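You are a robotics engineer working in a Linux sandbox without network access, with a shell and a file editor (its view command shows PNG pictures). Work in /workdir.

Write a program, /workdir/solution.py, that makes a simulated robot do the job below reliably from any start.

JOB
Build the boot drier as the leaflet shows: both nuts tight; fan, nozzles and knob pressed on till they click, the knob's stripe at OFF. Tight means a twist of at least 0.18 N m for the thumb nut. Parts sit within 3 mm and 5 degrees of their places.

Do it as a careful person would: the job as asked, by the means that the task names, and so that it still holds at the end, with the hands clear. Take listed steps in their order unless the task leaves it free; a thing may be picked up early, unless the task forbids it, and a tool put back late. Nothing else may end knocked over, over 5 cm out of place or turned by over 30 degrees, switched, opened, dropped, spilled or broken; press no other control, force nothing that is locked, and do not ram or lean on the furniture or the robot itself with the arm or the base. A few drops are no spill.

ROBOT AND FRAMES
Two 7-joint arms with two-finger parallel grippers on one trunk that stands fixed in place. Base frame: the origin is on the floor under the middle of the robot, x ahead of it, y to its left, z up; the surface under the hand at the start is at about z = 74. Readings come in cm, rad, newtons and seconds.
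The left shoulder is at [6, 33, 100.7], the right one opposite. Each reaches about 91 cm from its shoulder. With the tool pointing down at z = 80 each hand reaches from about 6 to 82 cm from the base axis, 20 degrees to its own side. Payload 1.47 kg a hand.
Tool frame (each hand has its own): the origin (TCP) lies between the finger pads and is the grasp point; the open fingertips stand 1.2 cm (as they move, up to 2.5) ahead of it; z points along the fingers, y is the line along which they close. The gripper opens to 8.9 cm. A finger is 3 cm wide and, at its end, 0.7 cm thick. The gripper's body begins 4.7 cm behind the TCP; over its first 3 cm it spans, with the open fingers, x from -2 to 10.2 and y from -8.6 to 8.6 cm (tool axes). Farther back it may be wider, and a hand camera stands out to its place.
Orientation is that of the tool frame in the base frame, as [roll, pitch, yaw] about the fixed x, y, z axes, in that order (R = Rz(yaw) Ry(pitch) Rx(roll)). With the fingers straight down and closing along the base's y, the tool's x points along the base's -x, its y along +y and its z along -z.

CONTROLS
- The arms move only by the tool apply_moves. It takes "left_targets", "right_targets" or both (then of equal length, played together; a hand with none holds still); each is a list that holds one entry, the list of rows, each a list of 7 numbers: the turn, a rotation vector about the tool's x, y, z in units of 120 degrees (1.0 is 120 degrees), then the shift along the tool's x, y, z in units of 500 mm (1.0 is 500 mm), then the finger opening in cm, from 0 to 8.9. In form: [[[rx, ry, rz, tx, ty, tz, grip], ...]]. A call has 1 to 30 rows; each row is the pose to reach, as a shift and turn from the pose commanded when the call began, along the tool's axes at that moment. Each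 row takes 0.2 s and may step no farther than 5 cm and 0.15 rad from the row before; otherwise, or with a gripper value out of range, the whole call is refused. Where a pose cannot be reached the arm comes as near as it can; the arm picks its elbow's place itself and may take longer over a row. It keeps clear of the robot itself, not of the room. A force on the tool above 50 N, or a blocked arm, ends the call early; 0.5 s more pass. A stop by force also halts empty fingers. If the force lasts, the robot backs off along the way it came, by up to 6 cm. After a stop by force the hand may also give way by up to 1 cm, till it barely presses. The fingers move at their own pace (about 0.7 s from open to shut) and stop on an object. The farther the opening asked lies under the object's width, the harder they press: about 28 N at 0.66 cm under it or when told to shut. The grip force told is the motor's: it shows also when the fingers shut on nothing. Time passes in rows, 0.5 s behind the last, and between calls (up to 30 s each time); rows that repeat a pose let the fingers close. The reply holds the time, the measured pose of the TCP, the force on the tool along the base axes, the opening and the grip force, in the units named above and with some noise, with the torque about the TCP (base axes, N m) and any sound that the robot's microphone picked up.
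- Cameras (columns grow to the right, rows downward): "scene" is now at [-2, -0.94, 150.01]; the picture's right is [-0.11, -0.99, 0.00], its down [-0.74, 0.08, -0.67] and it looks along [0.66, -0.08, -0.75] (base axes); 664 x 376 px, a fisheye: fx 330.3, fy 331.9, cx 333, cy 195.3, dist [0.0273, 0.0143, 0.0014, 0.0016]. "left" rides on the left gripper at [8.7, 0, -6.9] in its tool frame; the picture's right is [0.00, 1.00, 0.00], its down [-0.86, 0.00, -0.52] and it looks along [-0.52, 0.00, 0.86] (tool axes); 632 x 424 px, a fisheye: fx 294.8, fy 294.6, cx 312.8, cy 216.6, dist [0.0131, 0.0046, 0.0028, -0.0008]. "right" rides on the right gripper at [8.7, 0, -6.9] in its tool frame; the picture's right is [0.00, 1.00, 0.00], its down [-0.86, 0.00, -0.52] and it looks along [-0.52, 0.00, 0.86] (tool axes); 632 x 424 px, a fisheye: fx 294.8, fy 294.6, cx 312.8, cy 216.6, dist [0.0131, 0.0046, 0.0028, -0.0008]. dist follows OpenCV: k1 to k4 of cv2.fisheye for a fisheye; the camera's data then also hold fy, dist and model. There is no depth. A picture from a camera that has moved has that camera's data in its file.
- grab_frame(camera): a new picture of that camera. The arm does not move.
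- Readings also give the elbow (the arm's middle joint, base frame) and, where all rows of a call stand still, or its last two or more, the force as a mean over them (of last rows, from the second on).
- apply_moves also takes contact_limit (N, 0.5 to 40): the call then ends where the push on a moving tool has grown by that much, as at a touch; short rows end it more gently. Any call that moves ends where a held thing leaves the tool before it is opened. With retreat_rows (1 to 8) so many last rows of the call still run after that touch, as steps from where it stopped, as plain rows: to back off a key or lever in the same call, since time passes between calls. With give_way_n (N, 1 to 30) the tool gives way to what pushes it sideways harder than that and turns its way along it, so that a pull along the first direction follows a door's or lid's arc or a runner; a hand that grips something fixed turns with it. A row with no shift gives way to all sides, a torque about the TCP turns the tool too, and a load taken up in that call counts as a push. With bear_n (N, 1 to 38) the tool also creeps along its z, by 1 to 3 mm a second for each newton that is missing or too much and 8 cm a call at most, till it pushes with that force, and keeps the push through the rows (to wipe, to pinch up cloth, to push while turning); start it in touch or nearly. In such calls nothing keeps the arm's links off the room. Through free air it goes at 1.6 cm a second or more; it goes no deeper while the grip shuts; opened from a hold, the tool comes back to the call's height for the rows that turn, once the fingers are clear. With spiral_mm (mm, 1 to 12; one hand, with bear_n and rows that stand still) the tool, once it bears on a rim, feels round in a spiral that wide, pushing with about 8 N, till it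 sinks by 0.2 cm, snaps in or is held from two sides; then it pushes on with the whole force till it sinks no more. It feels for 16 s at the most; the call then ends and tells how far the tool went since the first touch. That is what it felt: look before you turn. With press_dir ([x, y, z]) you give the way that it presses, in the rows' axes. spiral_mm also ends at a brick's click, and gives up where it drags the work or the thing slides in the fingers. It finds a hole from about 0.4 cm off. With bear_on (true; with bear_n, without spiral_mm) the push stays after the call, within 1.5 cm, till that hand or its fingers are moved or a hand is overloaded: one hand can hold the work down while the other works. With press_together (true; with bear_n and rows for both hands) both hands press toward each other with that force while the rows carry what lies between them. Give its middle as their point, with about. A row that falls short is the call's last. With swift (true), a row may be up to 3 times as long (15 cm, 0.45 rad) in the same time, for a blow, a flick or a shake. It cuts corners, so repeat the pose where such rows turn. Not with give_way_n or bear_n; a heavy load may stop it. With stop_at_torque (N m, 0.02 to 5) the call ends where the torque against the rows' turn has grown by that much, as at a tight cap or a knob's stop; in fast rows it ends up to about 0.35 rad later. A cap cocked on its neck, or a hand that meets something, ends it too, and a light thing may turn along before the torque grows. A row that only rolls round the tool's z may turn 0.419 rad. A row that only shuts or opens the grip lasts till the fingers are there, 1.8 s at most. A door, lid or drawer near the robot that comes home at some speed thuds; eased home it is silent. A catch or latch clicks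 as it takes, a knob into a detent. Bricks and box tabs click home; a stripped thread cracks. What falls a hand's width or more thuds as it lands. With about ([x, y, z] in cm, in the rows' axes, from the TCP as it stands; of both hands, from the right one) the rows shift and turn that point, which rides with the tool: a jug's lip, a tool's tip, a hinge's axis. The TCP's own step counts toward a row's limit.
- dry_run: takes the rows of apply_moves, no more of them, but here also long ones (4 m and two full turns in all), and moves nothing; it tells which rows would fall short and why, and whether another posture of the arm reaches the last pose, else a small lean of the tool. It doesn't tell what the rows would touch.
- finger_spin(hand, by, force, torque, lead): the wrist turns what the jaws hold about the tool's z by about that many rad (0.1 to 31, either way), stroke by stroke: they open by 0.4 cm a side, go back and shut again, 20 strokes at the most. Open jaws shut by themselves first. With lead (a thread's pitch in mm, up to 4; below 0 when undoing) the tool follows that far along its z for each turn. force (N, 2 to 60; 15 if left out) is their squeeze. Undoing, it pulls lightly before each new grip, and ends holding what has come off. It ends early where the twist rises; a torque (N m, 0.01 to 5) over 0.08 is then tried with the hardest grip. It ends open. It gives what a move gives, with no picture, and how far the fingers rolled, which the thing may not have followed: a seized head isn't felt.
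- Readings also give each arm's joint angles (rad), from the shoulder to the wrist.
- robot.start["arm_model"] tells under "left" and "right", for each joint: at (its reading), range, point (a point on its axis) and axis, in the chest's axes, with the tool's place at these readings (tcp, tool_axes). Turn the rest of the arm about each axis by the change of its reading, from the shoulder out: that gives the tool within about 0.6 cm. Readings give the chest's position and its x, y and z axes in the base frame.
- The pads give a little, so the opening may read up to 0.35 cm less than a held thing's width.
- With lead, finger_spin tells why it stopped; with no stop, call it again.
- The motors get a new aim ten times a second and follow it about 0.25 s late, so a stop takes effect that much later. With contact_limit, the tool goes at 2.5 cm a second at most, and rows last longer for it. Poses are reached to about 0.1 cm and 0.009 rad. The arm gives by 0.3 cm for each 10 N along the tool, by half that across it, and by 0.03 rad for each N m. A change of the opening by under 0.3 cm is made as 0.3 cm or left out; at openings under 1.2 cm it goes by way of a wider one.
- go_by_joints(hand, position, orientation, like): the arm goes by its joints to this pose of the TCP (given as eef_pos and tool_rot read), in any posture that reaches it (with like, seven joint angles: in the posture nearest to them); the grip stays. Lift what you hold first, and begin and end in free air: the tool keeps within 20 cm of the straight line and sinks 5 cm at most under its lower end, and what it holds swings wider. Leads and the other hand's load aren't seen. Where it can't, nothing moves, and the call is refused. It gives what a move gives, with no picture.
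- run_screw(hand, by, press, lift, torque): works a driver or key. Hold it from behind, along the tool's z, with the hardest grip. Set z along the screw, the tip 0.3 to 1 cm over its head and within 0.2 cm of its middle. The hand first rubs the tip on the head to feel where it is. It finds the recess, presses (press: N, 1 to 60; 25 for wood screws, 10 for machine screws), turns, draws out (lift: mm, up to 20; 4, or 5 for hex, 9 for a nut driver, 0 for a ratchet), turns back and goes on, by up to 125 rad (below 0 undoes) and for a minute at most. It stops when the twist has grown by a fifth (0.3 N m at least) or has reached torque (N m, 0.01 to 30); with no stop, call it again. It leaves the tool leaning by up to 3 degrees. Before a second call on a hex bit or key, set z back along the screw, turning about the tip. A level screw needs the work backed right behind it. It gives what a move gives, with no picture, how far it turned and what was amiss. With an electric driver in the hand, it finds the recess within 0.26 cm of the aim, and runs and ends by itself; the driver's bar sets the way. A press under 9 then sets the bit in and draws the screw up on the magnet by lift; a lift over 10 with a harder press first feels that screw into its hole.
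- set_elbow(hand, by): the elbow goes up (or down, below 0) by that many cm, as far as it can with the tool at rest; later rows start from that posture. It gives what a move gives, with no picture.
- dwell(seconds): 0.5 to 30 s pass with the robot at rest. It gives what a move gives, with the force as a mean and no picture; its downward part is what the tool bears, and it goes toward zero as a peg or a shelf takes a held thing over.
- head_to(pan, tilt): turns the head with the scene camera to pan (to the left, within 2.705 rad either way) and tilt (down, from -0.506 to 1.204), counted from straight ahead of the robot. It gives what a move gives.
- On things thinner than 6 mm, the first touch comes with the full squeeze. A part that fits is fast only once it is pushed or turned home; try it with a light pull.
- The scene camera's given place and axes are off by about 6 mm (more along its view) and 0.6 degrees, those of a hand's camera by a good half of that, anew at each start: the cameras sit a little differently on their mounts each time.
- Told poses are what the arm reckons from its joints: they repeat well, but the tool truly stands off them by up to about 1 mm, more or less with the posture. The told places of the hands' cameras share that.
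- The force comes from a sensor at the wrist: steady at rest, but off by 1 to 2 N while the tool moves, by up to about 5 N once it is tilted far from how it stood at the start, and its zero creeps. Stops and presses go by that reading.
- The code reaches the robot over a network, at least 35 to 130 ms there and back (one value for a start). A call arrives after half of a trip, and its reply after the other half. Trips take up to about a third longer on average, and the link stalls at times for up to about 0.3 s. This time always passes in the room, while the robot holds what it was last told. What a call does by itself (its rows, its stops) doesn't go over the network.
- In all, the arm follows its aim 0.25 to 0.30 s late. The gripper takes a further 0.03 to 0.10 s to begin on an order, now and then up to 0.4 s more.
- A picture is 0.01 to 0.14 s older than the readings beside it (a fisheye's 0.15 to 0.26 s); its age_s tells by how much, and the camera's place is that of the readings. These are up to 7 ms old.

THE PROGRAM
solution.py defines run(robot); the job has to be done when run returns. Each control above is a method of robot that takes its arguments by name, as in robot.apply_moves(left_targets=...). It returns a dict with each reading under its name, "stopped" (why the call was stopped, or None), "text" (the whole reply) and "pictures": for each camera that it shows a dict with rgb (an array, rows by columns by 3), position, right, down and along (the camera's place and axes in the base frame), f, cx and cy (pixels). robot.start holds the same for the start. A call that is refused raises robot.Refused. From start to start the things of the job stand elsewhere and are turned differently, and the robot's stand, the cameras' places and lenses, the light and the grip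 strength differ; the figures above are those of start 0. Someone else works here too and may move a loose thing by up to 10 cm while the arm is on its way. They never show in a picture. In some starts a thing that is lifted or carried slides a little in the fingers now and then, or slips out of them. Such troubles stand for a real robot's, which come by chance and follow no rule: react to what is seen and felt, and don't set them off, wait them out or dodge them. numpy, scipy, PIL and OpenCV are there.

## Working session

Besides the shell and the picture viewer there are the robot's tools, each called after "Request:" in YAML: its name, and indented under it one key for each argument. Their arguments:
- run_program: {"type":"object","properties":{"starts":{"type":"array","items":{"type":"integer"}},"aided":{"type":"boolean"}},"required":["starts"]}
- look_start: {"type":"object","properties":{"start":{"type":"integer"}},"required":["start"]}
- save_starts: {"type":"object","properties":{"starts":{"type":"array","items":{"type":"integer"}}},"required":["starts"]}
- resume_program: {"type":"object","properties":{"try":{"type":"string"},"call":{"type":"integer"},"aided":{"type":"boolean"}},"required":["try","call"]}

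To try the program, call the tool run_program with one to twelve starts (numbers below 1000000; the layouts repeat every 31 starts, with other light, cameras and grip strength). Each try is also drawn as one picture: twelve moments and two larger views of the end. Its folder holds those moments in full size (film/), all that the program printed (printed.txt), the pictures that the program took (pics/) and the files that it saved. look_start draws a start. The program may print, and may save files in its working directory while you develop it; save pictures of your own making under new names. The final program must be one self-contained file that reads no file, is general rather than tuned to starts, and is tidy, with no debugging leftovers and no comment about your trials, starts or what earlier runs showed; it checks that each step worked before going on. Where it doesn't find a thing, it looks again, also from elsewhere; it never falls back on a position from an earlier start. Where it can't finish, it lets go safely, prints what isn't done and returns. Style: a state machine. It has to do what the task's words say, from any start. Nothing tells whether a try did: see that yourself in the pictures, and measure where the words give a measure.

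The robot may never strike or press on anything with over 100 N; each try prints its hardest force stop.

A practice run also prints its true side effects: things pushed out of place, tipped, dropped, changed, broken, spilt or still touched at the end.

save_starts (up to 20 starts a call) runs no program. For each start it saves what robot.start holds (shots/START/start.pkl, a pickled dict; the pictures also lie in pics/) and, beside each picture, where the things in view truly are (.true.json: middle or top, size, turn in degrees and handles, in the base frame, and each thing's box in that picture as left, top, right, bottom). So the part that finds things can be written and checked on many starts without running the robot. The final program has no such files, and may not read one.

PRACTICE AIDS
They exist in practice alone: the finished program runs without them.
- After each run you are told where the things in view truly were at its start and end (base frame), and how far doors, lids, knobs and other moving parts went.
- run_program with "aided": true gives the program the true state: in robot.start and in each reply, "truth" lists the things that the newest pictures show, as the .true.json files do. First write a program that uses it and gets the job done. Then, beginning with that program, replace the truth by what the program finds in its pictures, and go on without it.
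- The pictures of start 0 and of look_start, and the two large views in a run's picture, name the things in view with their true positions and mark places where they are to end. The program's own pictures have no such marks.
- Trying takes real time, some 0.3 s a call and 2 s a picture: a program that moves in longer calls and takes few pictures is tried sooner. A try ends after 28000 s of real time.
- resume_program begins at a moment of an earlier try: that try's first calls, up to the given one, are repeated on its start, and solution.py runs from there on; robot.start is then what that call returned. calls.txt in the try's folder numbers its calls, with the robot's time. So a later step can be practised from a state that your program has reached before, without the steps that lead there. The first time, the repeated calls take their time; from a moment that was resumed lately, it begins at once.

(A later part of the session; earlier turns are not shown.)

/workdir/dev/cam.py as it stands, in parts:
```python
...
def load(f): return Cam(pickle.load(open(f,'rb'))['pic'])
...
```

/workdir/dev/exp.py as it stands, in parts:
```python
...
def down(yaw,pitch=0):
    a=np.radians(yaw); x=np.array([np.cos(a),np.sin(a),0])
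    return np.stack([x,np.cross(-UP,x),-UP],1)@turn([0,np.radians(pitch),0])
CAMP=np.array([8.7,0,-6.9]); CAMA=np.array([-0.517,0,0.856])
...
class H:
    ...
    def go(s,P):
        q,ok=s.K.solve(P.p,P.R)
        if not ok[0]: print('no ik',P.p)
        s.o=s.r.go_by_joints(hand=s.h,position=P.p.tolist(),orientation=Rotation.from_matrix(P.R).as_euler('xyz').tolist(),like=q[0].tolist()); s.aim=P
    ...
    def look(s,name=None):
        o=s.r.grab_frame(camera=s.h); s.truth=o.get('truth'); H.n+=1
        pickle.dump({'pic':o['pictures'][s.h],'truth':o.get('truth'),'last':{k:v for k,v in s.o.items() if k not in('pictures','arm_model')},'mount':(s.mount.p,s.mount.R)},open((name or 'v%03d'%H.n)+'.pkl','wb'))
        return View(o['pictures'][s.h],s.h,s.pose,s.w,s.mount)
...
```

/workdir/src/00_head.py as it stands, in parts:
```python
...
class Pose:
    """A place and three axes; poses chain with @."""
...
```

```bash
cd /workdir; cat dev/exp.py dev/e1.py dev/e2.py dev/mk.sh; cat dev/meas.py dev/ov.py
```

```text
import pickle,time
np.set_printoptions(precision=2,suppress=True,linewidth=200)
def down(yaw,pitch=0):
    a=np.radians(yaw); x=np.array([np.cos(a),np.sin(a),0])
    return np.stack([x,np.cross(-UP,x),-UP],1)@turn([0,np.radians(pitch),0])
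CAMP=np.array([8.7,0,-6.9]); CAMA=np.array([-0.517,0,0.856])
def lookat(t,d,yaw,pitch):
    R=down(yaw,pitch); return Pose(np.array(t,float)-d*(R@CAMA)-R@CAMP,R)
NAMES={'boot drier base':'base','charcoal filter':'filter','drier cover':'cover','short air tube':'short tube','long air tube':'long tube','fan wheel':'fan','thumb nut':'nut','air nozzle':'nozzle','timer knob':'knob'}
class H:
    n=0
    def __init__(s,robot,h):
        s.r,s.h,s.o=robot,h,robot.start; s.mount=Pose(); s.grip=8.9; s.aim=s.pose
        if s.o[h+'_grasp_force']>5: s.grip=0
        s.K=Kinematics(robot.start['arm_model'][h],np.array(robot.start['chest position']),robot.start['chest axes'])
    @property
    def pose(s): return Pose(s.o[s.h+'_eef_pos'],Rotation.from_euler('xyz',s.o[s.h+'_tool_rot']).as_matrix())
    @property
    def w(s): return s.o[s.h+'_gripper_width']
    def say(s,tag):
        h=s.h; keep=[l for l in s.o['text'].split('\n') if not any(k in l for k in['chest','head pan','elbow:','joint angles','allow a turn','tool_rot']) and not l.startswith('left_' if h=='right' else 'right_')]
        print('  ',tag,'|'.join(l.replace(h+'_','').replace('contact_force','F').replace('gripper_width','w').replace('grasp_force','g').replace('eef_pos','p').replace('moment','M').replace(': ',' ') for l in keep).replace("the force on the tool changed by as much as was asked; the commanded pose now lies on the row's line, as far along as the tool got",'TOUCH'))
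    def go(s,P):
        q,ok=s.K.solve(P.p,P.R)
        if not ok[0]: print('no ik',P.p)
        s.o=s.r.go_by_joints(hand=s.h,position=P.p.tolist(),orientation=Rotation.from_matrix(P.R).as_euler('xyz').tolist(),like=q[0].tolist()); s.aim=P
    def move(s,P,grip=None,step=3.0,hold=0,tag=None,**kw):
        if grip is not None: s.grip=grip
        d=s.aim.inverse()@P; w=turn_vector(d.R)
        n=int(max(1,np.ceil(np.linalg.norm(d.p)/step),np.ceil(np.linalg.norm(w)/.13)))
        rows=[list(w*k/n/np.radians(120))+list(d.p*k/n/50)+[s.grip] for k in range(1,n+1)]
        rows+=[rows[-1]]*hold
        s.o=s.r.apply_moves(**{s.h+'_targets':[np.array(rows).tolist()]},**kw)
        s.aim=s.pose if s.o['stopped'] or 'bear_n' in kw else P
        if tag: s.say(tag)
    def still(s,n=1,grip=None,tag=None,**kw):
        if grip is not None: s.grip=grip
        s.o=s.r.apply_moves(**{s.h+'_targets':[[[0.]*6+[s.grip]]*n]},**kw)
        if s.o['stopped'] or 'bear_n' in kw: s.aim=s.pose
        if tag: s.say(tag)
    def exact(s,P,n=1):
        for k in range(n):
            s.move(P,hold=1); e=s.pose.p-P.p; a=turn_vector(s.pose.R@P.R.T)
            print('   exact',e,np.degrees(a))
            if np.abs(e[:2]).max()<.025 and np.abs(a).max()<.003: break
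    def look(s,name=None):
        o=s.r.grab_frame(camera=s.h); s.truth=o.get('truth'); H.n+=1
        pickle.dump({'pic':o['pictures'][s.h],'truth':o.get('truth'),'last':{k:v for k,v in s.o.items() if k not in('pictures','arm_model')},'mount':(s.mount.p,s.mount.R)},open((name or 'v%03d'%H.n)+'.pkl','wb'))
        return View(o['pictures'][s.h],s.h,s.pose,s.w,s.mount)
    def calibrate(s,base,others=()):
        V=[]
        for yaw,pit,d in[(0,10,24),(90,0,22),(-90,10,24)]:
            s.go(lookat(base.pose.p+[0,0,3],d,yaw,pit)); V.append(s.look())
        print('calib',fit(V,base,[.3,.3,1e-3,1e-4,1e-4,.03],others,widths=(6,4,3,2,1.5,1,.7),calibrate=True),base.pose.p,np.degrees(base.pose.yaw),s.mount.p.tolist(),turn_vector(s.mount.R).tolist())
    def pick(s,th,tip_z,yaw,width,pre=None,squeeze=0):
        R=down(yaw); c=th.pose.p
        s.go(Pose([c[0],c[1],max(100,th.middle[2]+16)],R)); s.move(Pose([c[0],c[1],tip_z+tip_ahead(width)+5],R),grip=8.9)
        v=s.look(); print('seen',th.kind,fit([v],th,[.3,.3,.01,.003,.003,.05]),th.pose.p,np.degrees(th.pose.yaw))
        c=th.pose.p
        if th.kind in('filter','cover'):
            y=np.degrees(th.pose.yaw)+(90 if th.kind=='filter' else 0); R=down(y+180*round((yaw-y)/180))
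        G=Pose([c[0],c[1],tip_z+tip_ahead(width)],R)
        s.move(G.shifted(2*UP),grip=pre or width+2,hold=2); s.exact(G); s.still(grip=squeeze,tag='shut')
        s.rel=s.pose.inverse()@th.pose
        s.move(G.shifted(UP*(3 if 'tube' not in th.kind else 5)),step=1,tag='lift'); s.move(G.shifted(UP*12))
    def inhand(s,th,v,others=()):
        th.pose=v.tool@s.rel
        sup=fit([v],th,[.2,.03,.1,.003,.03,.003],others,axes=v.tool.R); rel=v.tool.inverse()@th.pose
        print('inhand',th.kind,'%.2f'%sup,rel.p,'moved',rel.p-s.rel.p,np.degrees(turn_vector(rel.R@s.rel.R.T))); s.rel=rel
    def place(s,th,host,local,yaw,gap,hover=2.5,others=()):
        """bring th to gap above host@local"""
        R=down(yaw); goal=host.pose@local
        def tool(g):
            goal=host.pose@local
            if th.kind in('filter','cover','knob'): return (goal@s.rel.inverse()).shifted(UP*g)
            Rr=turn_onto(R@s.rel.z,UP)@R
            return Pose(goal.p-Rr@s.rel.p+UP*g,Rr)
        T=tool(gap+hover); s.go(Pose([T.p[0],T.p[1],max(T.p[2]+5,102)],T.R)); s.move(T)
        for k in range(2):
            v=s.look(); s.inhand(th,v); p0=host.pose.p
            print('host','%.2f'%fit([v],host,[.2,.2,.02,.001,.001,.01],[th]+list(others)),host.pose.p,host.pose.p-p0,np.degrees(host.pose.yaw))
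            s.exact(tool(gap+.2))
        s.seat=tool(0); print('seat',s.seat.p)
        return s.seat
    def leave(s,opening,up=10):
        s.still(grip=opening,tag='open'); s.move(s.pose.shifted(up*UP))
def truth(lst,kind):
    out=[]
    for t in lst:
        if NAMES.get(t['name'])==kind:
            P=level(t['centre'],np.radians(t['yaw'])); P=P@Pose(-SHAPES[kind].middle); out.append(Thing(kind,P))
    return out
def run(robot):
    L,R=H(robot,'left'),H(robot,'right'); T=robot.start['truth']
    base=truth(T,'base')[0]; base.pose.p[2]=74
    R.go(Pose([35,-50,110],down(0)))
    L.calibrate(base)
    fan=truth(T,'fan')[0]
    L.pick(fan,74.9+2.0,0,1.8,pre=3.0)
    seat=L.place(fan,base,Pose([0,0,1.78]),0,0.8)
    L.move(seat.shifted(-0.3*UP),contact_limit=3,step=.1,tag='touch')
    L.still(2,bear_n=25,spiral_mm=3,tag='spiral')
    L.still(2,tag='rest')
    L.leave(3.0); L.look('fan_done'); print(L.truth)
    for f,x in zip(truth(T,'filter'),SLOTS):
        L.pick(f,74.9+2.8,np.degrees(f.pose.yaw)+90,1.4,pre=3.5)
        loc=Pose([x,0,0.9]); Rr=(base.pose@loc@L.rel.inverse()).R
        if Rr[0,0]<0: loc=level([x,0,.9],np.pi)
        seat=L.place(f,base,loc,0,4.7,hover=1)
        L.move(seat.shifted(-0.5*UP),contact_limit=4,step=.3,tag='touch')
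        L.leave(2.6); L.look(); print([t for t in L.truth if 'filter' in t['name']])
    cover=truth(T,'cover')[0]
    L.pick(cover,75.7+0.8,90,1.3,pre=3.0)
    seat=L.place(cover,base,Pose([0,0,RIM]),0,2.0,hover=1)
    L.move(seat.shifted(-0.4*UP),contact_limit=4,step=.1,tag='touch')
    L.still(2,bear_n=10,spiral_mm=2,tag='spiral')
    L.leave(3.0); L.look('cover_done'); print([t for t in L.truth if 'cover' in t['name'] or 'base' in t['name']])
    L.go(Pose([40,45,110],down(0)))
def show(R,word):
    R.look(); print([(t['centre'],t['yaw'],t['tilt']) for t in R.truth if word in t['name']])
def run(robot):
    L,R=H(robot,'left'),H(robot,'right')
    R.go(lookat([55,-28,75],38,0,15)); R.look(); T=R.truth
    base=Thing('base',level([54.3,2.2,74],np.radians(-89.3))); cover=Thing('cover',base.pose@Pose([0,0,RIM]))
    R.calibrate(base,[cover])
    for nut,at in zip(truth(T,'nut'),STUDS[::-1]):
        R.pick(nut,74+.55,0,2.5,pre=3.6)
        seat=R.place(nut,base,Pose([*at,RIM+.45]),0,1.55,hover=1.5,others=[cover])
        R.move(seat.shifted(0.3*UP),contact_limit=2,step=.1,tag='touch')
        for k in range(5):
            t=time.time(); R.o=robot.finger_spin(hand='right',by=20,force=15,torque=0.25,lead=1.0); R.aim=R.pose; R.say('spin wall %.0f'%(time.time()-t)); R.grip=R.w
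            show(R,'nut')
            if 'twist' in R.o['text']: break
        R.leave(4); show(R,'nut')
    R.go(Pose([50,-30,105],down(0)))
#!/bin/bash
cd /workdir; cat src/00_head.py src/10_shape.py src/15_parts.py src/20_view.py src/30_fit.py src/50_kin.py dev/exp.py $1 > solution.py; python3 -c "import solution"
import pickle,glob,sys,os
PAINTS=("mark","white","teal","dark","orange","green","brass","wood")
for f in ['00_head','10_shape','20_view']: exec(open(f'/workdir/src/{f}.py').read())
np.set_printoptions(precision=3,suppress=True,linewidth=170)
def loadview(f,hand,mount):
    d=pickle.load(open(f,'rb')); l=d['last']
    v=View(d['pic'],hand,Pose(l[hand+'_eef_pos'],Rotation.from_euler('xyz',l[hand+'_tool_rot']).as_matrix()),l[hand+'_gripper_width'],mount); v.name=f; return v
def corr(v,th,others=(),reach=6):
    X,T,O,paint=th.shape.edges(th.pose.into(v.camera.p))
    W=th.pose.out(X); k=v.shows(W,others); X,T,W=X[k],T[k],W[k]
    if len(X)<5: return None
    uv=v.pixels(W); t=v.pixels(W+0.01*T@th.pose.R.T)-uv; t=unit(t); n=t[:,::-1]*[1,-1]
    s=np.arange(-reach-1,reach+1.01,.5)
    prof=sum(sample(v.smooth,uv[:,None]+s[:,None]*n[:,None]+o*t[:,None]) for o in(-1.2,0,1.2))/3
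    g=np.linalg.norm(prof[:,2:]-prof[:,:-2],axis=-1)/np.sqrt(prof[:,1:-1].mean(-1)/100+.1); s=s[1:-1]
    g=ndimage.gaussian_filter1d(g,.8,axis=1)
    a,b,c=g[:,:-2],g[:,1:-1],g[:,2:]
    pk=(b>a)&(b>=c); pos=s[1:-1]+.25*(a-c)/np.minimum(a-2*b+c,-1e-6)
    return X,uv,n,np.where(pk,pos,0),pk*(b**2/(b**2+8**2))**2
def overlay(v,things,zoom=3,box=None,gam=.75,marks=True):
    im=(255*(v.rgb[...,::-1]/255.)**gam).astype(np.uint8)
    im=cv2.resize(im,None,fx=zoom,fy=zoom,interpolation=cv2.INTER_CUBIC); allp=[]
    for th in things:
        X=th.shape.edges(th.pose.into(v.camera.p))[0]; W=th.pose.out(X); W=W[v.shows(W,[o for o in things if o is not th])]
        uv=(v.pixels(W)+.5)*zoom-.5; allp.append(uv)
        if marks:
          for p in uv: cv2.circle(im,(int(p[0]*16),int(p[1]*16)),14,(255,0,255),-1,cv2.LINE_AA,4)
    if box:
        c=(v.pixels(things[0].middle)+.5)*zoom
        im=cv2.getRectSubPix(im,box,(float(c[0]),float(c[1])))
    return im
def measure(views,build,par,free,poses,pfree,mounts=(),sig=(3,2,1.5,1,.8,.7),viewfree=True,others=(),verbose=True):
    """build(par)->list of shapes; poses list; pfree: per thing 6 prior sigmas"""
    for sg in sig:
        shapes=build(par); ths=[Thing('x',p,s) for p,s in zip(poses,shapes)]
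        pert=[]
        for f in free:
            q=dict(par); q[f]+=1e-5; pert.append(build(q))
        nP=len(free)+6*len(ths)+6*len(mounts)+6*len(views); rows=[]
        for vi,v in enumerate(views):
            for ti,th in enumerate(ths):
                c=corr(v,th,[o for o in ths if o is not th]+list(others),int(3*sg+2))
                if c is None: continue
                X,uv,n,pos,w=c; W=th.pose.out(X)
                g=np.stack([((v.pixels(W+.001*e)-uv)*n).sum(1)/.001 for e in np.eye(3)],1)
                J=np.zeros((len(X),nP)); eye=th.pose.into(v.camera.p)
                from scipy.spatial import cKDTree
                for k,sh in enumerate(pert):
                    X2=sh[ti].edges(eye)[0]; d,i=cKDTree(X2).query(X); dX=(X2[i]-X)/1e-5*(d<1e-3)[:,None]
                    J[:,k]=(dX@th.pose.R.T*g).sum(1)
                o=len(free)+6*ti; J[:,o:o+6]=np.c_[g,np.cross(W-th.pose.p,g)]
                cam=v.camera; Jc=-np.c_[g@cam.R,np.cross(W-cam.p,g)@cam.R]
                for mi,m in enumerate(mounts):
                    if v.mount is m: o=len(free)+6*len(ths)+6*mi; J[:,o:o+6]=Jc
                o=len(free)+6*len(ths)+6*len(mounts)+6*vi; J[:,o:o+6]=Jc
                rows.append((J,pos,w))
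        J,pos,w=(np.concatenate(c) for c in zip(*rows))
        vs=[.04]*3+[.0015]*3 if viewfree else [1e-5]*6
        prior=np.r_[[.3]*len(free),np.ravel(pfree),np.ravel([[.5]*3+[.01]*3]*len(mounts)),vs*len(views)]
        off=np.zeros(nP)
        for vi,v in enumerate(views):
            if not hasattr(v,'off'): v.off=np.zeros(6); v.told0=v.told
            o=nP-6*len(views)+6*vi; off[o:o+6]=v.off
        x=np.zeros(nP)
        for it in range(8):
            r=pos-(J@x)[:,None]; k=w*np.exp(-r*r/2/sg**2); ks=k.sum(1); tgt=(k*pos).sum(1)/(ks+1e-9); ww=ks/(ks+.15)*.3
            H=J.T@(J*ww[:,None])+np.diag(1/prior**2); x=np.linalg.solve(H,J.T@(ww*tgt)-off/prior**2)
        for k,f in enumerate(free): par[f]+=x[k]
        for ti,p in enumerate(poses):
            d=x[len(free)+6*ti:][:6]; p.p=p.p+d[:3]; p.R=turn(d[3:])@p.R
        for mi,m in enumerate(mounts):
            d=x[len(free)+6*len(ths)+6*mi:][:6]; q=m@Pose(d[:3],turn(d[3:])); m.p,m.R=q.p,q.R
        for vi,v in enumerate(views):
            o=nP-6*len(views)+6*vi; v.off=v.off+x[o:o+6]; v.told=v.told0@Pose(v.off[:3],turn(v.off[3:]))
    if verbose:
        sd=np.sqrt(np.diag(np.linalg.inv(H)))
        print('rms %.2f support %.2f'%(np.sqrt((ww*(tgt-J@x)**2).sum()/ww.sum()),ww.mean()/.3),' '.join('%s=%.3f(%.2f)'%(f,par[f],sd[k]) for k,f in enumerate(free)))
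        for p in poses: print(' pose',p.p,'z',p.z,'yaw %.2f'%np.degrees(p.yaw))
        for m in mounts: print(' mount',m.p,np.degrees(turn_vector(m.R)))
        print(' view off rms',np.sqrt(np.mean([v.off**2 for v in views],0))*[1,1,1,57,57,57])
exec(open('dev/meas.py').read()); exec(open('src/15_parts.py').read()); exec(open('src/30_fit.py').read())
def lv(f,h='right'):
    d=pickle.load(open(f,'rb')); return loadview(f,h,Pose(*d['mount']))
```

View /workdir/start0/pics/000_scene.png

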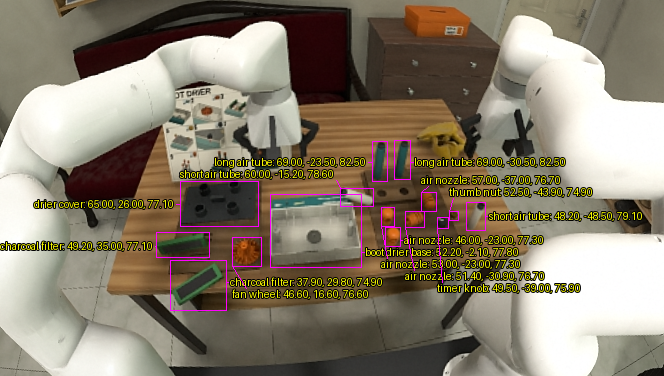

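```bash
cd /workdir; ls runs runs/007_start11 runs/007_start11/* | head -80; cat runs/007_start11/calls.txt | head -150 | cut -c1-150 | tail -60; python3 -c "
import pickle
for t in pickle.load(open('shots/11/all.pkl','rb')): print(t)
"
```

```text
runs/007_start11/calls.txt
runs/007_start11/film.png
runs/007_start11/printed.txt
runs/007_start11/solution.py
runs/007_start11/v001.pkl
runs/007_start11/v002.pkl
runs/007_start11/v003.pkl
runs/007_start11/v004.pkl
runs/007_start11/v005.pkl
runs/007_start11/v006.pkl
runs/007_start11/v007.pkl
runs/007_start11/v008.pkl
runs/007_start11/v009.pkl
runs/007_start11/v010.pkl
runs/007_start11/v011.pkl
runs/007_start11/v012.pkl
runs/007_start11/v013.pkl
runs/007_start11/v014.pkl
runs/007_start11/v015.pkl
runs/007_start11/v016.pkl
runs/007_start11/v017.pkl
runs/007_start11/v018.pkl
runs/007_start11/v019.pkl
runs/007_start11/v020.pkl

runs:
003_start0
004_start0
005_start11
006_start11
007_start11

runs/007_start11:
calls.txt
film
film.png
pics
printed.txt
solution.py
v001.pkl
v002.pkl
v003.pkl
v004.pkl
v005.pkl
v006.pkl
v007.pkl
v008.pkl
v009.pkl
v010.pkl
v011.pkl
v012.pkl
v013.pkl
v014.pkl
v015.pkl
v016.pkl
v017.pkl
v018.pkl
v019.pkl
v020.pkl

runs/007_start11/film:
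00_0s.png
01_22s.png
02_38s.png
03_70s.png
04_87s.png
05_104s.png
06_117s.png
07_138s.png
08_173s.png
09_207s.png
10_365s.png
11_421s.png

runs/007_start11/pics:
130_right.json
130_right.png
132_right.json
132_right.png
134_right.json
91 134.8 s grab_frame
92 135.9 s apply_moves
93 136.9 s apply_moves
94 138.0 s apply_moves
95 138.1 s grab_frame
96 139.2 s apply_moves
97 140.2 s apply_moves
98 141.3 s apply_moves
99 147.1 s apply_moves
100 164.3 s apply_moves
101 165.8 s apply_moves
102 167.2 s apply_moves
103 167.3 s grab_frame
104 170.9 s go_by_joints
105 173.3 s go_by_joints
106 173.4 s grab_frame
107 175.8 s go_by_joints
108 175.8 s grab_frame
109 179.3 s go_by_joints
110 179.4 s grab_frame
111 183.9 s go_by_joints
112 183.9 s grab_frame
113 188.0 s go_by_joints
114 189.8 s apply_moves
115 189.9 s grab_frame
116 191.4 s apply_moves
117 192.4 s apply_moves
118 193.5 s apply_moves
119 194.7 s apply_moves
120 196.0 s apply_moves
121 198.4 s go_by_joints
122 201.1 s apply_moves
123 201.2 s grab_frame
124 202.3 s apply_moves
125 202.4 s grab_frame
126 203.5 s apply_moves
127 206.6 s apply_moves
128 269.5 s finger_spin
129 269.6 s grab_frame
130 330.8 s finger_spin
131 330.9 s grab_frame
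132 364.7 s finger_spin
133 364.8 s grab_frame
134 366.2 s apply_moves
135 367.7 s apply_moves
136 367.8 s grab_frame
137 370.7 s go_by_joints
138 373.4 s apply_moves
139 373.5 s grab_frame
140 375.0 s apply_moves
141 376.0 s apply_moves
142 377.1 s apply_moves
143 378.3 s apply_moves
144 379.6 s apply_moves
145 381.9 s go_by_joints
146 383.9 s apply_moves
147 384.0 s grab_frame
148 385.2 s apply_moves
149 385.2 s grab_frame
150 386.4 s apply_moves
{'name': 'air nozzle', 'centre': [41.8, -23.0, 76.7], 'size': [3.6, 3.6, 4.8], 'yaw': -52.0, 'tilt': 90, 'foot_top_z': [74.9, 78.5], 'box': [379, 112, 415, 153]}
{'name': 'air nozzle', 'centre': [42.0, -15.6, 76.7], 'size': [3.6, 3.6, 4.8], 'yaw': 41.0, 'tilt': 90, 'foot_top_z': [74.9, 78.5], 'box': [428, 121, 467, 155]}
{'name': 'air nozzle', 'centre': [48.0, -25.0, 77.3], 'size': [3.6, 3.6, 4.8], 'yaw': -90.0, 'tilt': 0, 'foot_top_z': [74.9, 79.7], 'box': [367, 160, 396, 192]}
{'name': 'air nozzle', 'centre': [50.2, -12.0, 75.8], 'size': [3.6, 3.6, 4.8], 'yaw': 101.0, 'tilt': 90, 'foot_top_z': [73.4, 78.2], 'box': [441, 169, 465, 203]}
{'name': 'boot drier base', 'centre': [52.0, 2.0, 77.8], 'size': [23.0, 20.0, 7.6], 'yaw': -90.0, 'tilt': 0, 'foot_top_z': [74.0, 81.6], 'box': [445, 135, 581, 259]}
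{'name': 'charcoal filter', 'centre': [38.1, 38.3, 77.1], 'size': [1.4, 14.1, 4.5], 'yaw': -34.0, 'tilt': 0, 'foot_top_z': [74.9, 79.4], 'box': [627, 124, 655, 177]}
{'name': 'charcoal filter', 'centre': [47.5, 35.0, 77.1], 'size': [1.4, 14.1, 4.5], 'yaw': 0.0, 'tilt': 0, 'foot_top_z': [74.9, 79.4], 'box': [600, 180, 643, 198]}
{'name': 'drier cover', 'centre': [60.0, 31.0, 77.1], 'size': [23.0, 15.0, 2.9], 'yaw': -90.0, 'tilt': 0, 'foot_top_z': [75.7, 78.6], 'box': [548, 203, 626, 264]}
{'name': 'fan wheel', 'centre': [39.1, 21.2, 76.6], 'size': [7.6, 7.2, 3.4], 'yaw': 25.0, 'tilt': 0, 'foot_top_z': [74.9, 78.3], 'box': [580, 119, 617, 167]}
{'name': 'long air tube', 'centre': [64.0, -25.5, 82.5], 'size': [2.8, 2.8, 15.2], 'yaw': -90.0, 'tilt': 0, 'foot_top_z': [74.9, 90.1], 'box': [355, 254, 390, 326]}
{'name': 'long air tube', 'centre': [64.0, -18.5, 82.5], 'size': [2.8, 2.8, 15.2], 'yaw': -90.0, 'tilt': 0, 'foot_top_z': [74.9, 90.1], 'box': [393, 253, 430, 325]}
{'name': 'short air tube', 'centre': [57.0, -18.5, 80.0], 'size': [2.8, 2.8, 10.2], 'yaw': -90.0, 'tilt': 0, 'foot_top_z': [74.9, 85.1], 'box': [403, 219, 435, 265]}
{'name': 'short air tube', 'centre': [62.6, -34.1, 80.0], 'size': [2.8, 2.8, 10.2], 'yaw': 35.0, 'tilt': 0, 'foot_top_z': [74.9, 85.1], 'box': [308, 242, 326, 295]}
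{'name': 'thumb nut', 'centre': [53.6, -42.2, 74.7], 'size': [2.6, 2.5, 1.5], 'yaw': -89.0, 'tilt': 0, 'foot_top_z': [74.0, 75.5], 'box': [256, 194, 274, 211]}
{'name': 'thumb nut', 'centre': [58.4, -42.7, 74.7], 'size': [2.6, 2.5, 1.5], 'yaw': 4.0, 'tilt': 0, 'foot_top_z': [74.0, 75.5], 'box': [256, 221, 272, 236]}
{'name': 'timer knob', 'centre': [54.7, -33.1, 75.9], 'size': [2.8, 2.8, 2.0], 'yaw': -95.0, 'tilt': 0, 'foot_top_z': [74.9, 76.9], 'box': [314, 201, 333, 222]}
```

```bash
cd /workdir; cat dev/m_small2.py | head -60; ls runs/005_start11/*.pkl | xargs -n1 basename | tr '\n' ' '; cat runs/007_start11/printed.txt | cut -c1-260 | head -40
```

```text
exec(open('dev/meas.py').read()); exec(open('src/15_parts.py').read())
M={h:Pose(*m) for h,m in pickle.load(open('dev/m0.pkl','rb')).items()}
L={i:loadview(f'runs/004_start0/p{i}.pkl','left',M['left']) for i in range(12)}
Q={i:loadview(f'runs/004_start0/q{i}.pkl','right',M['right']) for i in range(11)}
def G(p): return type('o',(),p)
def noz(p):
    g=G(p); return [Shape([],[("orange",0,0,[(g.r0,0),(g.r0,g.z1),(g.r1,g.z2),(g.r1,g.z3),(g.r4,g.z4),(g.r5,4.8)])],[(0,0,g.ri,0,-1)],pitch=.21)]*4
par=dict(r0=1.55,z1=1.5,r1=1.8,z2=2.0,z3=3.8,r4=1.4,z4=4.5,r5=.5,ri=1.05)
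def lying(c,a,h):
    a=np.array([np.cos(np.radians(a)),np.sin(np.radians(a)),0]); return Pose(np.array(c)-h*a,turn_onto(UP,a))
P=[level([53,-23,74.9]),level([46,-23,74.9]),lying([57,-37,76.7],170,2.4),lying([51.4,-30.9,76.7],-65,2.4)]
V=[Q[i] for i in(0,2,3,4,5,6,9,10)]
measure(V,noz,par,[],P,[[.1,.1,.03,.05,.05,.05]]*4,sig=(4,3,2))
measure(V,noz,par,list(par),P,[[.1,.1,.03,.05,.05,.05]]*4,sig=(2,1.5,1,.8,.7))
ims=[overlay(Q[i],[Thing('n',P[k],noz(par)[0])],4,(420,420)) for i,k in[(3,2),(6,3),(6,1)]]
def fan(p):
    g=G(p); return [Shape([],[("orange",0,0,[(g.r,0),(g.r,g.t)]),("orange",0,0,[(g.hr,g.t),(g.hr,3.4)])],[(0,0,g.ri,3.4,1)],pitch=.21)]
par=dict(r=3.8,t=.25,hr=.9,ri=.3); P=[level([46.6,16.6,74.9])]
measure([L[i] for i in(1,2,3,4,5,7,8,9)],fan,par,list(par),P,[[.1,.1,.1,.003,.003,.05]],sig=(3,2,1.5,1,.8,.7))
ims+=[overlay(L[2],[Thing('n',P[0],fan(par)[0])],2,(420,420))]
def tube(p):
    g=G(p); return [Shape([],[("white",0,0,[(g.rb,0),(g.r,.3),(g.r,l-g.s)]),("dark",0,0,[(g.sr,l-g.s),(g.sr,l)])],pitch=.21) for l in(10.2,10.2,15.2,15.2)]
par=dict(rb=1.25,r=1.35,s=1.2,sr=1.0); a=np.array([0,.848,.53])
P=[level([48.2,-48.5,74]),Pose(np.array([60,-15.2,78.6])-5.1*a,turn_onto(UP,a)),level([69,-23.5,74.9]),level([69,-30.5,74.9])]
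V=[Q[i] for i in(0,1,2,7,8,9,10)]+[L[9],L[10],L[11]]
measure(V,tube,par,[],P,[[.1,.1,.1,.03,.03,.05]]*4,sig=(4,3,2))
measure(V,tube,par,list(par),P,[[.1,.1,.1,.03,.03,.05]]*4,sig=(2,1.5,1,.8,.7))
ims+=[overlay(Q[9],[Thing('n',P[1],tube(par)[1])],3,(420,420))]
def knob(p):
    g=G(p); return [Shape([],[("dark",0,0,[(g.r,0),(g.r2,g.h)])],pitch=.21),Shape([],[("brass",0,0,[(g.cr,0),(g.cr,g.ch)]),("brass",0,0,[(g.nr,g.ch),(g.nr,1.5)])],[(0,0,g.ri,1.5,1)],pitch=.21)]
par=dict(r=1.4,r2=1.35,h=2,cr=.7,ch=.5,nr=1.28,ri=.3); P=[level([49.5,-39,74.9]),Pose([52.5,-43.7,74.2],turn([.26,0,0]))]
measure([Q[i] for i in(0,1,2,3,4,6,7)],knob,par,list(par),P,[[.1,.1,.02,.003,.003,.05],[.1,.1,.1,.05,.05,.05]],sig=(4,3,2,1.5,1,.8,.7))
ims+=[overlay(Q[4],[Thing('n',P[k],knob(par)[k])],5,(420,420)) for k in(0,1)]
def filt(p):
    g=G(p); return [Shape([("green",0,0,g.hx,g.hy,0,g.h)],pitch=.31)]
par=dict(hx=.7,hy=7.05,h=4.5); P=[level([49.2,35,74.9],np.radians(8))]
measure([L[i] for i in(0,1,2,3,4)],filt,par,list(par),P,[[.1,.1,.02,.003,.003,.05]],sig=(4,3,2,1.5,1,.8,.7))
ims+=[overlay(L[3],[Thing('n',P[0],filt(par)[0])],1.6,(420,420))]
cv2.imwrite('pics/t.png',np.vstack([np.hstack(ims[r*4:r*4+4]) for r in range(2)]))
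M={h:Pose(*m) for h,m in pickle.load(open('dev/m11.pkl','rb'))[0].items()}
def ortho(v,x0,x1,y0,y1,z,ppc=16):
    y,x=np.meshgrid(np.arange(y1,y0,-1/ppc),np.arange(x1,x0,-1/ppc))
    im=sample(v.rgb,v.pixels(np.stack([x,y,0*x+z],-1)))[...,::-1]; im=(255*(im/255.)**.7).astype(np.uint8)
    for k in range(x0,x1,2): cv2.putText(im,'-%d'%k if 0 else '%d_'%k,(0,int((x1-k)*ppc)),0,.35,(255,255,0),1)
    for k in range(y0,y1,2): cv2.putText(im,'|%d'%k,(int((y1-k)*ppc)-1,10),0,.3,(255,255,0),1)
    return im
R4=loadview('runs/005_start11/R4.pkl','right',M['right']);L17=loadview('runs/005_start11/L17.pkl','left',M['left'])
cv2.imwrite('pics/t2.png',np.hstack([ortho(L17,30,78,14,50,74.55),ortho(R4,30,78,-42,-8,74.55),ortho(R4,30,78,-42,-8,77)]))
G0.pkl G1.pkl G2.pkl G3.pkl G4.pkl G5.pkl H3.pkl H4.pkl H5.pkl L0.pkl L1.pkl L10.pkl L11.pkl L12.pkl L14.pkl L15.pkl L16.pkl L17.pkl L18.pkl L2.pkl L3.pkl L4.pkl L5.pkl L6.pkl L7.pkl L8.pkl L9.pkl R0.pkl R1.pkl R2.pkl R3.pkl R4.pkl R5.pkl R6.pkl calib 0.693620627360765 [54.18  2.24 74.  ] -89.47859564260514 [-0.32364006643816884, 0.14705639780222965, -0.015171571573480017] [-0.003204603682747825, 0.007098202225084106, 0.004370708807415587]
seen nut 0.6574352808280133 [ 58.25 -42.77  73.95] 4.000185714587436
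   exact [ 0.   -0.   -0.03] [-0.09  0.11  0.  ]
   shut time 193.5|p [58.26, -42.77, 77.01]|F [0.2, -0.2, 0.0]|mean force [0.12, -0.21, -0.04]|M [0.04, 0.04, 0.0]|w 2.52|g 27.8
   lift time 194.7|p [58.21, -42.76, 80.07]|F [0.1, -0.2, -0.3]|M [0.02, 0.03, 0.0]|w 2.52|g 27.8
inhand nut 0.80 [-0.09 -0.    2.89] moved [-0.08  0.   -0.16] [-0.   -2.54 -0.  ]
host 0.70 [54.2   2.25 74.02] [0.03 0.01 0.02] -90.06623957026808
   exact [-0.07  0.02  0.06] [0.13 0.26 0.  ]
inhand nut 0.82 [-0.01  0.02  2.88] moved [ 0.08  0.03 -0.02] [ 0.   -0.62  0.  ]
host 0.72 [54.19  2.2  74.03] [-0.01 -0.05  0.01] -89.9107713103852
   exact [0.03 0.04 0.09] [0.19 0.37 0.01]
seat [54.06 -7.57 82.95]
   touch time 206.6|p [54.15, -7.58, 83.7]|F [0.6, -1.4, -0.1]|M [-0.01, -0.01, -0.01]|w 2.48|g 28.6|stopped in row 12 (right hand) TOUCH
   spin wall 116 time 269.5|p [54.32, -7.6, 83.51]|F [0.0, -0.2, 0.0]|mean force [-0.11, -0.11, -0.18]|M [0.03, 0.0, 0.01]|w 3.8|g 0.1|fingers rolled 18.5|strokes 7
[([54.4, -7.6, 81.2], 20.0, 0), ([53.6, -42.2, 74.7], -89.0, 0)]
   spin wall 119 time 330.8|p [54.33, -7.6, 83.31]|F [0.2, 0.1, -0.2]|mean force [0.11, 0.02, -0.23]|M [-0.01, 0.03, 0.01]|w 3.8|g 0.1|fingers rolled 15.708|strokes 6
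[([54.4, -7.6, 80.9], -161.0, 0), ([53.6, -42.2, 74.7], -89.0, 0)]
   spin wall 71 time 364.7|p [54.36, -7.61, 83.22]|F [0.1, 0.1, -0.1]|mean force [0.17, 0.06, -0.25]|M [-0.01, 0.03, -0.01]|w 3.8|g 0.0|fingers rolled 3.578|strokes 4|stopped the twist at the wrist rose to the torque asked for
[([54.4, -7.7, 80.8], -27.0, 0), ([53.6, -42.2, 74.7], -89.0, 0)]
   open time 366.2|p [54.36, -7.61, 83.22]|F [0.0, -0.1, -0.1]|mean force [0.01, 0.05, -0.18]|M [0.03, 0.02, 0.0]|w 4.12|g 0.0
[([54.4, -7.7, 80.8], -27.0, 0), ([53.6, -42.2, 74.7], -89.0, 0)]
seen nut 0.657826190653506 [ 53.39 -42.28  73.95] -88.99957578985568
   exact [-0.06  0.04  0.07] [0.03 0.23 0.11]
   shut time 377.1|p [53.33, -42.24, 77.11]|F [0.2, -0.1, -0.1]|mean force [0.31, -0.06, -0.17]|M [0.03, 0.04, 0.0]|w 2.6|g 27.5
   lift time 378.3|p [53.39, -42.32, 80.06]|F [0.1, -0.3, -0.7]|M [0.04, 0.03, 0.0]|w 2.6|g 28.5
inhand nut 0.79 [0.03 0.03 3.  ] moved [-0.05 -0.01 -0.15] [-0.01 -2.67 -0.  ]
host 0.66 [54.02  2.1  74.03] [-0.17 -0.1   0.01] -89.61102428749514
   exact [-0.03 -0.11 -0.03] [0.05 0.21 0.  ]
inhand nut 0.81 [0.03 0.   2.95] moved [ 0.   -0.03 -0.06] [-0.01 -0.76 -0.  ]
host 0.68 [54.01  2.09 74.04] [-0.   -0.01  0.  ] -89.69499006603442
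   exact [-0.01 -0.04  0.06] [-0.14 -0.12  0.11]
seat [53.77 11.89 83.03]
   touch time 387.7|p [53.76, 11.91, 84.69]|F [0.5, 0.2, -0.2]|M [0.01, 0.05, -0.01]|w 2.6|g 28.0|stopped in row 4 (right hand) TOUCH
   spin wall 32 time 407.3|p [53.69, 11.93, 84.42]|F [0.1, 0.2, -0.1]|mean force [0.04, 0.06, -0.16]|M [-0.02, 0.03, 0.0]|w 0.0|g 22.6|fingers rolled 2.269|strokes 2|stopped the grip shut on nothing
[([54.4, -7.7, 80.8], -27.0, 0), ([53.9, 9.7, 80.8], -115.0, 0)]
   spin wall 3 time 409.6|p [53.69, 11.93, 84.42]|F [0.0, 0.0, -0.1]|mean force [0.05, 0.06, -0.18]|M [0.0, 0.02, 0.0]|w 0.0|g 22.7|fingers rolled 0.0|strokes 0|stopped the jaws are shut, and hold nothing
[([54.4, -7.7, 80.8], -27.0, 0), ([53.9, 9.7, 80.8], -115.0, 0)]
   spin wall 3 time 411.9|p [53.69, 11.93, 84.42]|F [0.0, 0.1, -0.1]|mean force [0.05, 0.09, -0.19]|M [-0.01, 0.01, 0.0]|w 0.0|g 22.4|fingers rolled 0.0|strokes 0|stopped the jaws are shut, and hold nothing
[([54.4, -7.7, 80.8], -27.0, 0), ([53.9, 9.7, 80.8], -115.0, 0)]
   spin wall 3 time 414.1|p [53.68, 11.93, 84.42]|F [0.0, 0.1, -0.2]|mean force [0.05, 0.11, -0.21]|M [-0.02, 0.01, 0.0]|w 0.0|g 23.1|fingers rolled 0.0|strokes 0|stopped the jaws are shut, and hold nothing
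```

```bash
cd /workdir; cat > dev/e3.py <<'EOF'
def eye_at(p,yaw,pitch):
    R=down(yaw,pitch); return Pose(np.array(p,float)-R@CAMP,R)
def run(robot):
    L,R=H(robot,'left'),H(robot,'right')
    pickle.dump({k:v for k,v in robot.start.items()},open('start.pkl','wb'))
    R.go(eye_at([45,-46,117],-15,25)); 
    for h,s in((L,1),(R,-1)):
        for x,y in[(45,3),(68,3),(70,24),(45,24),(68,46),(45,46)][::1 if s>0 else -1]:
            h.go(eye_at([x,s*y,117],s*0.6*np.degrees(np.arctan2(y-33,x-6)),25)); h.look('%s_%d_%d'%(h.h[0],x,y))
EOF
dev/mk.sh dev/e3.py
```

```text
(no output)
```

Request:
run_program:
  starts: [31,32,33,34]
  aided: true

```text
start 31: the program ran to its end; ended at 30 s after 25 calls; force stops 0; side effects: none; picture: runs/008_start31/film.png
truly, at the start (base frame, cm): boot drier base middle [52.2, -2.1, 77.8], turned 90.0 degrees; charcoal filter middle [49.2, 35.0, 77.1], turned -172.0 degrees; charcoal filter middle [37.9, 29.8, 74.9], turned -180.0 degrees; drier cover middle [65.0, 26.0, 77.1], turned -90.0 degrees; short air tube middle [60.0, -15.2, 78.6], turned -172.0 degrees; long air tube middle [69.0, -23.5, 82.5], turned -90.0 degrees; short air tube middle [48.2, -48.5, 79.1], turned -84.0 degrees; long air tube middle [69.0, -30.5, 82.5], turned -90.0 degrees; fan wheel middle [46.6, 16.6, 76.6], turned -173.0 degrees; thumb nut middle [65.1, -44.4, 75.2], turned 178.0 degrees; thumb nut middle [52.5, -43.9, 74.9], turned -4.0 degrees; air nozzle middle [53.0, -23.0, 77.3], turned -90.0 degrees; air nozzle middle [46.0, -23.0, 77.3], turned -90.0 degrees; air nozzle middle [57.0, -37.0, 76.7], turned 80.0 degrees; air nozzle middle [51.4, -30.9, 76.7], turned 25.0 degrees; timer knob middle [49.5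, -39.0, 75.9], turned -125.0 degrees
truly, at the end (base frame, cm): boot drier base middle [52.2, -2.1, 77.8], turned 90.0 degrees; charcoal filter middle [49.2, 35.0, 77.1], turned -172.0 degrees; charcoal filter middle [37.9, 29.8, 74.9], turned -180.0 degrees; drier cover middle [65.0, 26.0, 77.1], turned -90.0 degrees; short air tube middle [60.0, -15.2, 78.6], turned -172.0 degrees; long air tube middle [69.0, -23.5, 82.5], turned -90.0 degrees; short air tube middle [48.2, -48.5, 79.1], turned -84.0 degrees; long air tube middle [69.0, -30.5, 82.5], turned -90.0 degrees; fan wheel middle [46.6, 16.6, 76.6], turned -173.0 degrees; thumb nut middle [65.1, -44.4, 75.2], turned 178.0 degrees; thumb nut middle [52.5, -43.9, 74.9], turned -4.0 degrees; air nozzle middle [53.0, -23.0, 77.3], turned -90.0 degrees; air nozzle middle [46.0, -23.0, 77.3], turned -90.0 degrees; air nozzle middle [57.0, -37.0, 76.7], turned 80.0 degrees; air nozzle middle [51.4, -30.9, 76.7], turned 25.0 degrees; timer knob middle [49.5, -39.0, 75.9], turned -125.0 degrees

start 32: the program ran to its end; ended at 32 s after 25 calls; force stops 0; side effects: none; picture: runs/008_start32/film.png
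truly, at the start (base frame, cm): boot drier base middle [56.8, -2.8, 77.8], turned 97.0 degrees; charcoal filter middle [52.1, 30.0, 77.1], turned 5.0 degrees; charcoal filter middle [41.6, 33.6, 77.1], turned 17.0 degrees; drier cover middle [64.9, 27.1, 77.1], turned -85.0 degrees; short air tube middle [62.0, -23.5, 80.0], turned -90.0 degrees; long air tube middle [69.0, -23.5, 82.5], turned -90.0 degrees; short air tube middle [68.5, -48.5, 79.1], turned 67.0 degrees; long air tube middle [69.0, -30.5, 82.5], turned -90.0 degrees; fan wheel middle [49.8, 17.4, 76.6], turned -85.0 degrees; thumb nut middle [48.7, -31.0, 75.6], turned 163.0 degrees; thumb nut middle [69.3, -42.7, 75.6], turned -90.0 degrees; air nozzle middle [56.7, -20.3, 76.7], turned -101.0 degrees; air nozzle middle [42.5, -22.7, 76.7], turned -170.0 degrees; air nozzle middle [54.2, -27.2, 76.7], turned 8.0 degrees; air nozzle middle [50.1, -37.8, 76.7], turned -169.0 degrees; timer knob middle [56.4, -45.6, 75.0], turned 79.0 degrees
truly, at the end (base frame, cm): boot drier base middle [56.8, -2.8, 77.8], turned 97.0 degrees; charcoal filter middle [52.1, 30.0, 77.1], turned 5.0 degrees; charcoal filter middle [41.6, 33.6, 77.1], turned 17.0 degrees; drier cover middle [64.9, 27.1, 77.1], turned -85.0 degrees; short air tube middle [62.0, -23.5, 80.0], turned -90.0 degrees; long air tube middle [69.0, -23.5, 82.5], turned -90.0 degrees; short air tube middle [68.5, -48.5, 79.1], turned 67.0 degrees; long air tube middle [69.0, -30.5, 82.5], turned -90.0 degrees; fan wheel middle [49.8, 17.4, 76.6], turned -85.0 degrees; thumb nut middle [48.7, -31.0, 75.6], turned 163.0 degrees; thumb nut middle [69.3, -42.7, 75.6], turned -90.0 degrees; air nozzle middle [56.7, -20.3, 76.7], turned -101.0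 degrees; air nozzle middle [42.5, -22.7, 76.7], turned -170.0 degrees; air nozzle middle [54.2, -27.2, 76.7], turned 8.0 degrees; air nozzle middle [50.1, -37.8, 76.7], turned -169.0 degrees; timer knob middle [56.4, -45.6, 75.0], turned 79.0 degrees

start 33: the program ran to its end; ended at 28 s after 25 calls; force stops 0; side effects: none; picture: runs/008_start33/film.png
truly, at the start (base frame, cm): boot drier base middle [50.2, 11.6, 77.8], turned -174.0 degrees; charcoal filter middle [47.6, 46.6, 77.1], turned -4.0 degrees; charcoal filter middle [39.0, 54.9, 77.1], turned -23.0 degrees; drier cover middle [59.8, 41.7, 77.1], turned -94.0 degrees; short air tube middle [38.0, -26.7, 80.0], turned -56.0 degrees; long air tube middle [64.0, -8.5, 82.5], turned -90.0 degrees; short air tube middle [52.9, -32.6, 79.1], turned -62.0 degrees; long air tube middle [64.0, -15.5, 82.5], turned -90.0 degrees; fan wheel middle [44.9, 32.7, 76.6], turned -159.0 degrees; thumb nut middle [50.1, -26.2, 75.6], turned -66.0 degrees; thumb nut middle [40.8, -32.7, 74.7], turned -158.0 degrees; air nozzle middle [50.5, -8.3, 76.7], turned 31.0 degrees; air nozzle middle [41.3, -3.8, 76.7], turned 9.0 degrees; air nozzle middle [50.2, -16.9, 76.7], turned -3.0 degrees; air nozzle middle [41.0, -15.0, 77.3], turned -90.0 degrees; timer knob middle [43.3, -22.9, 75.9], turned -5.0 degrees
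truly, at the end (base frame, cm): boot drier base middle [50.2, 11.6, 77.8], turned -174.0 degrees; charcoal filter middle [47.6, 46.6, 77.1], turned -4.0 degrees; charcoal filter middle [39.0, 54.9, 77.1], turned -23.0 degrees; drier cover middle [59.8, 41.7, 77.1], turned -94.0 degrees; short air tube middle [38.0, -26.7, 80.0], turned -56.0 degrees; long air tube middle [64.0, -8.5, 82.5], turned -90.0 degrees; short air tube middle [52.9, -32.6, 79.1], turned -62.0 degrees; long air tube middle [64.0, -15.5, 82.5], turned -90.0 degrees; fan wheel middle [44.9, 32.7, 76.6], turned -159.0 degrees; thumb nut middle [50.1, -26.2, 75.6], turned -66.0 degrees; thumb nut middle [40.8, -32.7, 74.7], turned -158.0 degrees; air nozzle middle [50.5, -8.3, 76.7], turned 31.0 degrees; air nozzle middle [41.3, -3.8, 76.7], turned 9.0 degrees; air nozzle middle [50.2, -16.9, 76.7], turned -3.0 degrees; air nozzle middle [41.0, -15.0, 77.3], turned -90.0 degrees; timer knob middle [43.3, -22.9, 75.9], turned -5.0 degrees

start 34: the program ran to its end; ended at 30 s after 25 calls; force stops 0; side effects: none; picture: runs/008_start34/film.png
truly, at the start (base frame, cm): boot drier base middle [52.0, -3.0, 77.8], turned -90.0 degrees; charcoal filter middle [47.9, 32.0, 77.1], turned -1.0 degrees; charcoal filter middle [33.7, 38.1, 74.7], turned -8.0 degrees; drier cover middle [59.7, 26.2, 77.1], turned 93.0 degrees; short air tube middle [57.0, -23.5, 80.0], turned -90.0 degrees; long air tube middle [64.0, -23.5, 82.5], turned -90.0 degrees; short air tube middle [52.2, -24.8, 80.0], turned 147.0 degrees; long air tube middle [64.0, -30.5, 82.5], turned -90.0 degrees; fan wheel middle [45.4, 16.3, 76.6], turned 178.0 degrees; thumb nut middle [42.4, -47.4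, 74.7], turned -30.0 degrees; thumb nut middle [63.2, -42.8, 75.6], turned 93.0 degrees; air nozzle middle [49.5, -17.1, 75.7], turned 104.0 degrees; air nozzle middle [38.3, -24.2, 76.7], turned 148.0 degrees; air nozzle middle [48.0, -30.0, 77.3], turned -90.0 degrees; air nozzle middle [46.3, -37.1, 76.7], turned -10.0 degrees; timer knob middle [47.4, -47.6, 75.0], turned -78.0 degrees
truly, at the end (base frame, cm): boot drier base middle [52.0, -3.0, 77.8], turned -90.0 degrees; charcoal filter middle [47.9, 32.0, 77.1], turned -1.0 degrees; charcoal filter middle [33.7, 38.1, 74.7], turned -8.0 degrees; drier cover middle [59.7, 26.2, 77.1], turned 93.0 degrees; short air tube middle [57.0, -23.5, 80.0], turned -90.0 degrees; long air tube middle [64.0, -23.5, 82.5], turned -90.0 degrees; short air tube middle [52.2, -24.8, 80.0], turned 147.0 degrees; long air tube middle [64.0, -30.5, 82.5], turned -90.0 degrees; fan wheel middle [45.4, 16.3, 76.6], turned 178.0 degrees; thumb nut middle [42.4, -47.4, 74.7], turned -30.0 degrees; thumb nut middle [63.2, -42.8, 75.6], turned 93.0 degrees; air nozzle middle [49.5, -17.1, 75.7], turned 104.0 degrees; air nozzle middle [38.3, -24.2, 76.7], turned 148.0 degrees; air nozzle middle [48.0, -30.0, 77.3], turned -90.0 degrees; air nozzle middle [46.3, -37.1, 76.7], turned -10.0 degrees; timer knob middle [47.4, -47.6, 75.0], turned -78.0 degrees
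```

```bash
cd /workdir; ls -la --time-style=full-iso runs/*start3[1-4]/*.pkl | awk '{print $7,$9}' | head -60
```

```text
06:34:22.298325662 runs/008_start31/l_45_24.pkl
06:34:10.995850019 runs/008_start31/l_45_3.pkl
06:34:31.436256853 runs/008_start31/l_45_46.pkl
06:34:14.569560472 runs/008_start31/l_68_3.pkl
06:34:26.383665636 runs/008_start31/l_68_46.pkl
06:34:17.875556146 runs/008_start31/l_70_24.pkl
06:34:41.266694301 runs/008_start31/r_45_24.pkl
06:34:53.400941855 runs/008_start31/r_45_3.pkl
06:34:34.009471306 runs/008_start31/r_45_46.pkl
06:34:49.473605330 runs/008_start31/r_68_3.pkl
06:34:37.371233950 runs/008_start31/r_68_46.pkl
06:34:45.902564944 runs/008_start31/r_70_24.pkl
06:34:01.900258180 runs/008_start31/start.pkl
06:34:21.094047541 runs/008_start32/l_45_24.pkl
06:34:10.905272811 runs/008_start32/l_45_3.pkl
06:34:28.930613916 runs/008_start32/l_45_46.pkl
06:34:14.029452177 runs/008_start32/l_68_3.pkl
06:34:25.187243485 runs/008_start32/l_68_46.pkl
06:34:17.008346759 runs/008_start32/l_70_24.pkl
06:34:41.717648676 runs/008_start32/r_45_24.pkl
06:34:55.695903794 runs/008_start32/r_45_3.pkl
06:34:32.380935009 runs/008_start32/r_45_46.pkl
06:34:49.976256021 runs/008_start32/r_68_3.pkl
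06:34:36.395275385 runs/008_start32/r_68_46.pkl
06:34:46.127896644 runs/008_start32/r_70_24.pkl
06:34:01.768584826 runs/008_start32/start.pkl
06:34:22.056466364 runs/008_start33/l_45_24.pkl
06:34:12.556316362 runs/008_start33/l_45_3.pkl
06:34:30.206120399 runs/008_start33/l_45_46.pkl
06:34:15.914892530 runs/008_start33/l_68_3.pkl
06:34:26.383665636 runs/008_start33/l_68_46.pkl
06:34:18.681271584 runs/008_start33/l_70_24.pkl
06:34:41.863706879 runs/008_start33/r_45_24.pkl
06:34:53.585716840 runs/008_start33/r_45_3.pkl
06:34:33.118489181 runs/008_start33/r_45_46.pkl
06:34:48.479326346 runs/008_start33/r_68_3.pkl
06:34:37.566208491 runs/008_start33/r_68_46.pkl
06:34:45.434215582 runs/008_start33/r_70_24.pkl
06:34:02.896258135 runs/008_start33/start.pkl
06:34:23.836447136 runs/008_start34/l_45_24.pkl
06:34:12.519807147 runs/008_start34/l_45_3.pkl
06:34:33.207315172 runs/008_start34/l_45_46.pkl
06:34:15.800821252 runs/008_start34/l_68_3.pkl
06:34:28.036884870 runs/008_start34/l_68_46.pkl
06:34:19.094525742 runs/008_start34/l_70_24.pkl
06:34:43.551937499 runs/008_start34/r_45_24.pkl
06:34:56.953347757 runs/008_start34/r_45_3.pkl
06:34:35.780731922 runs/008_start34/r_45_46.pkl
06:34:51.452928545 runs/008_start34/r_68_3.pkl
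06:34:39.126235294 runs/008_start34/r_68_46.pkl
06:34:48.229345469 runs/008_start34/r_70_24.pkl
06:34:03.252258119 runs/008_start34/start.pkl
```

```bash
cd /workdir; cat > dev/mont.py <<'EOF'
import pickle,sys,glob,cv2,numpy as np
d=sys.argv[1]
ims=[]
for x in (0,1):
    row=[]
    for n in ['l_%d_46','l_%d_24','l_%d_3','r_%d_3','r_%d_24','r_%d_46']:
        f=[f for xx in ((68,70),(45,))[x] for f in glob.glob(d+'/'+n%xx+'.pkl')][0]
        row.append(pickle.load(open(f,'rb'))['pic']['rgb'][...,::-1])
    ims+=row
o=[0,1,2,6,7,8,3,4,5,9,10,11]
cv2.imwrite('pics/t.png',np.vstack([np.hstack([ims[i] for i in o[r*3:r*3+3]]) for r in range(4)]))
EOF
python3 dev/mont.py runs/008_start34
```

```text
(no output)
```

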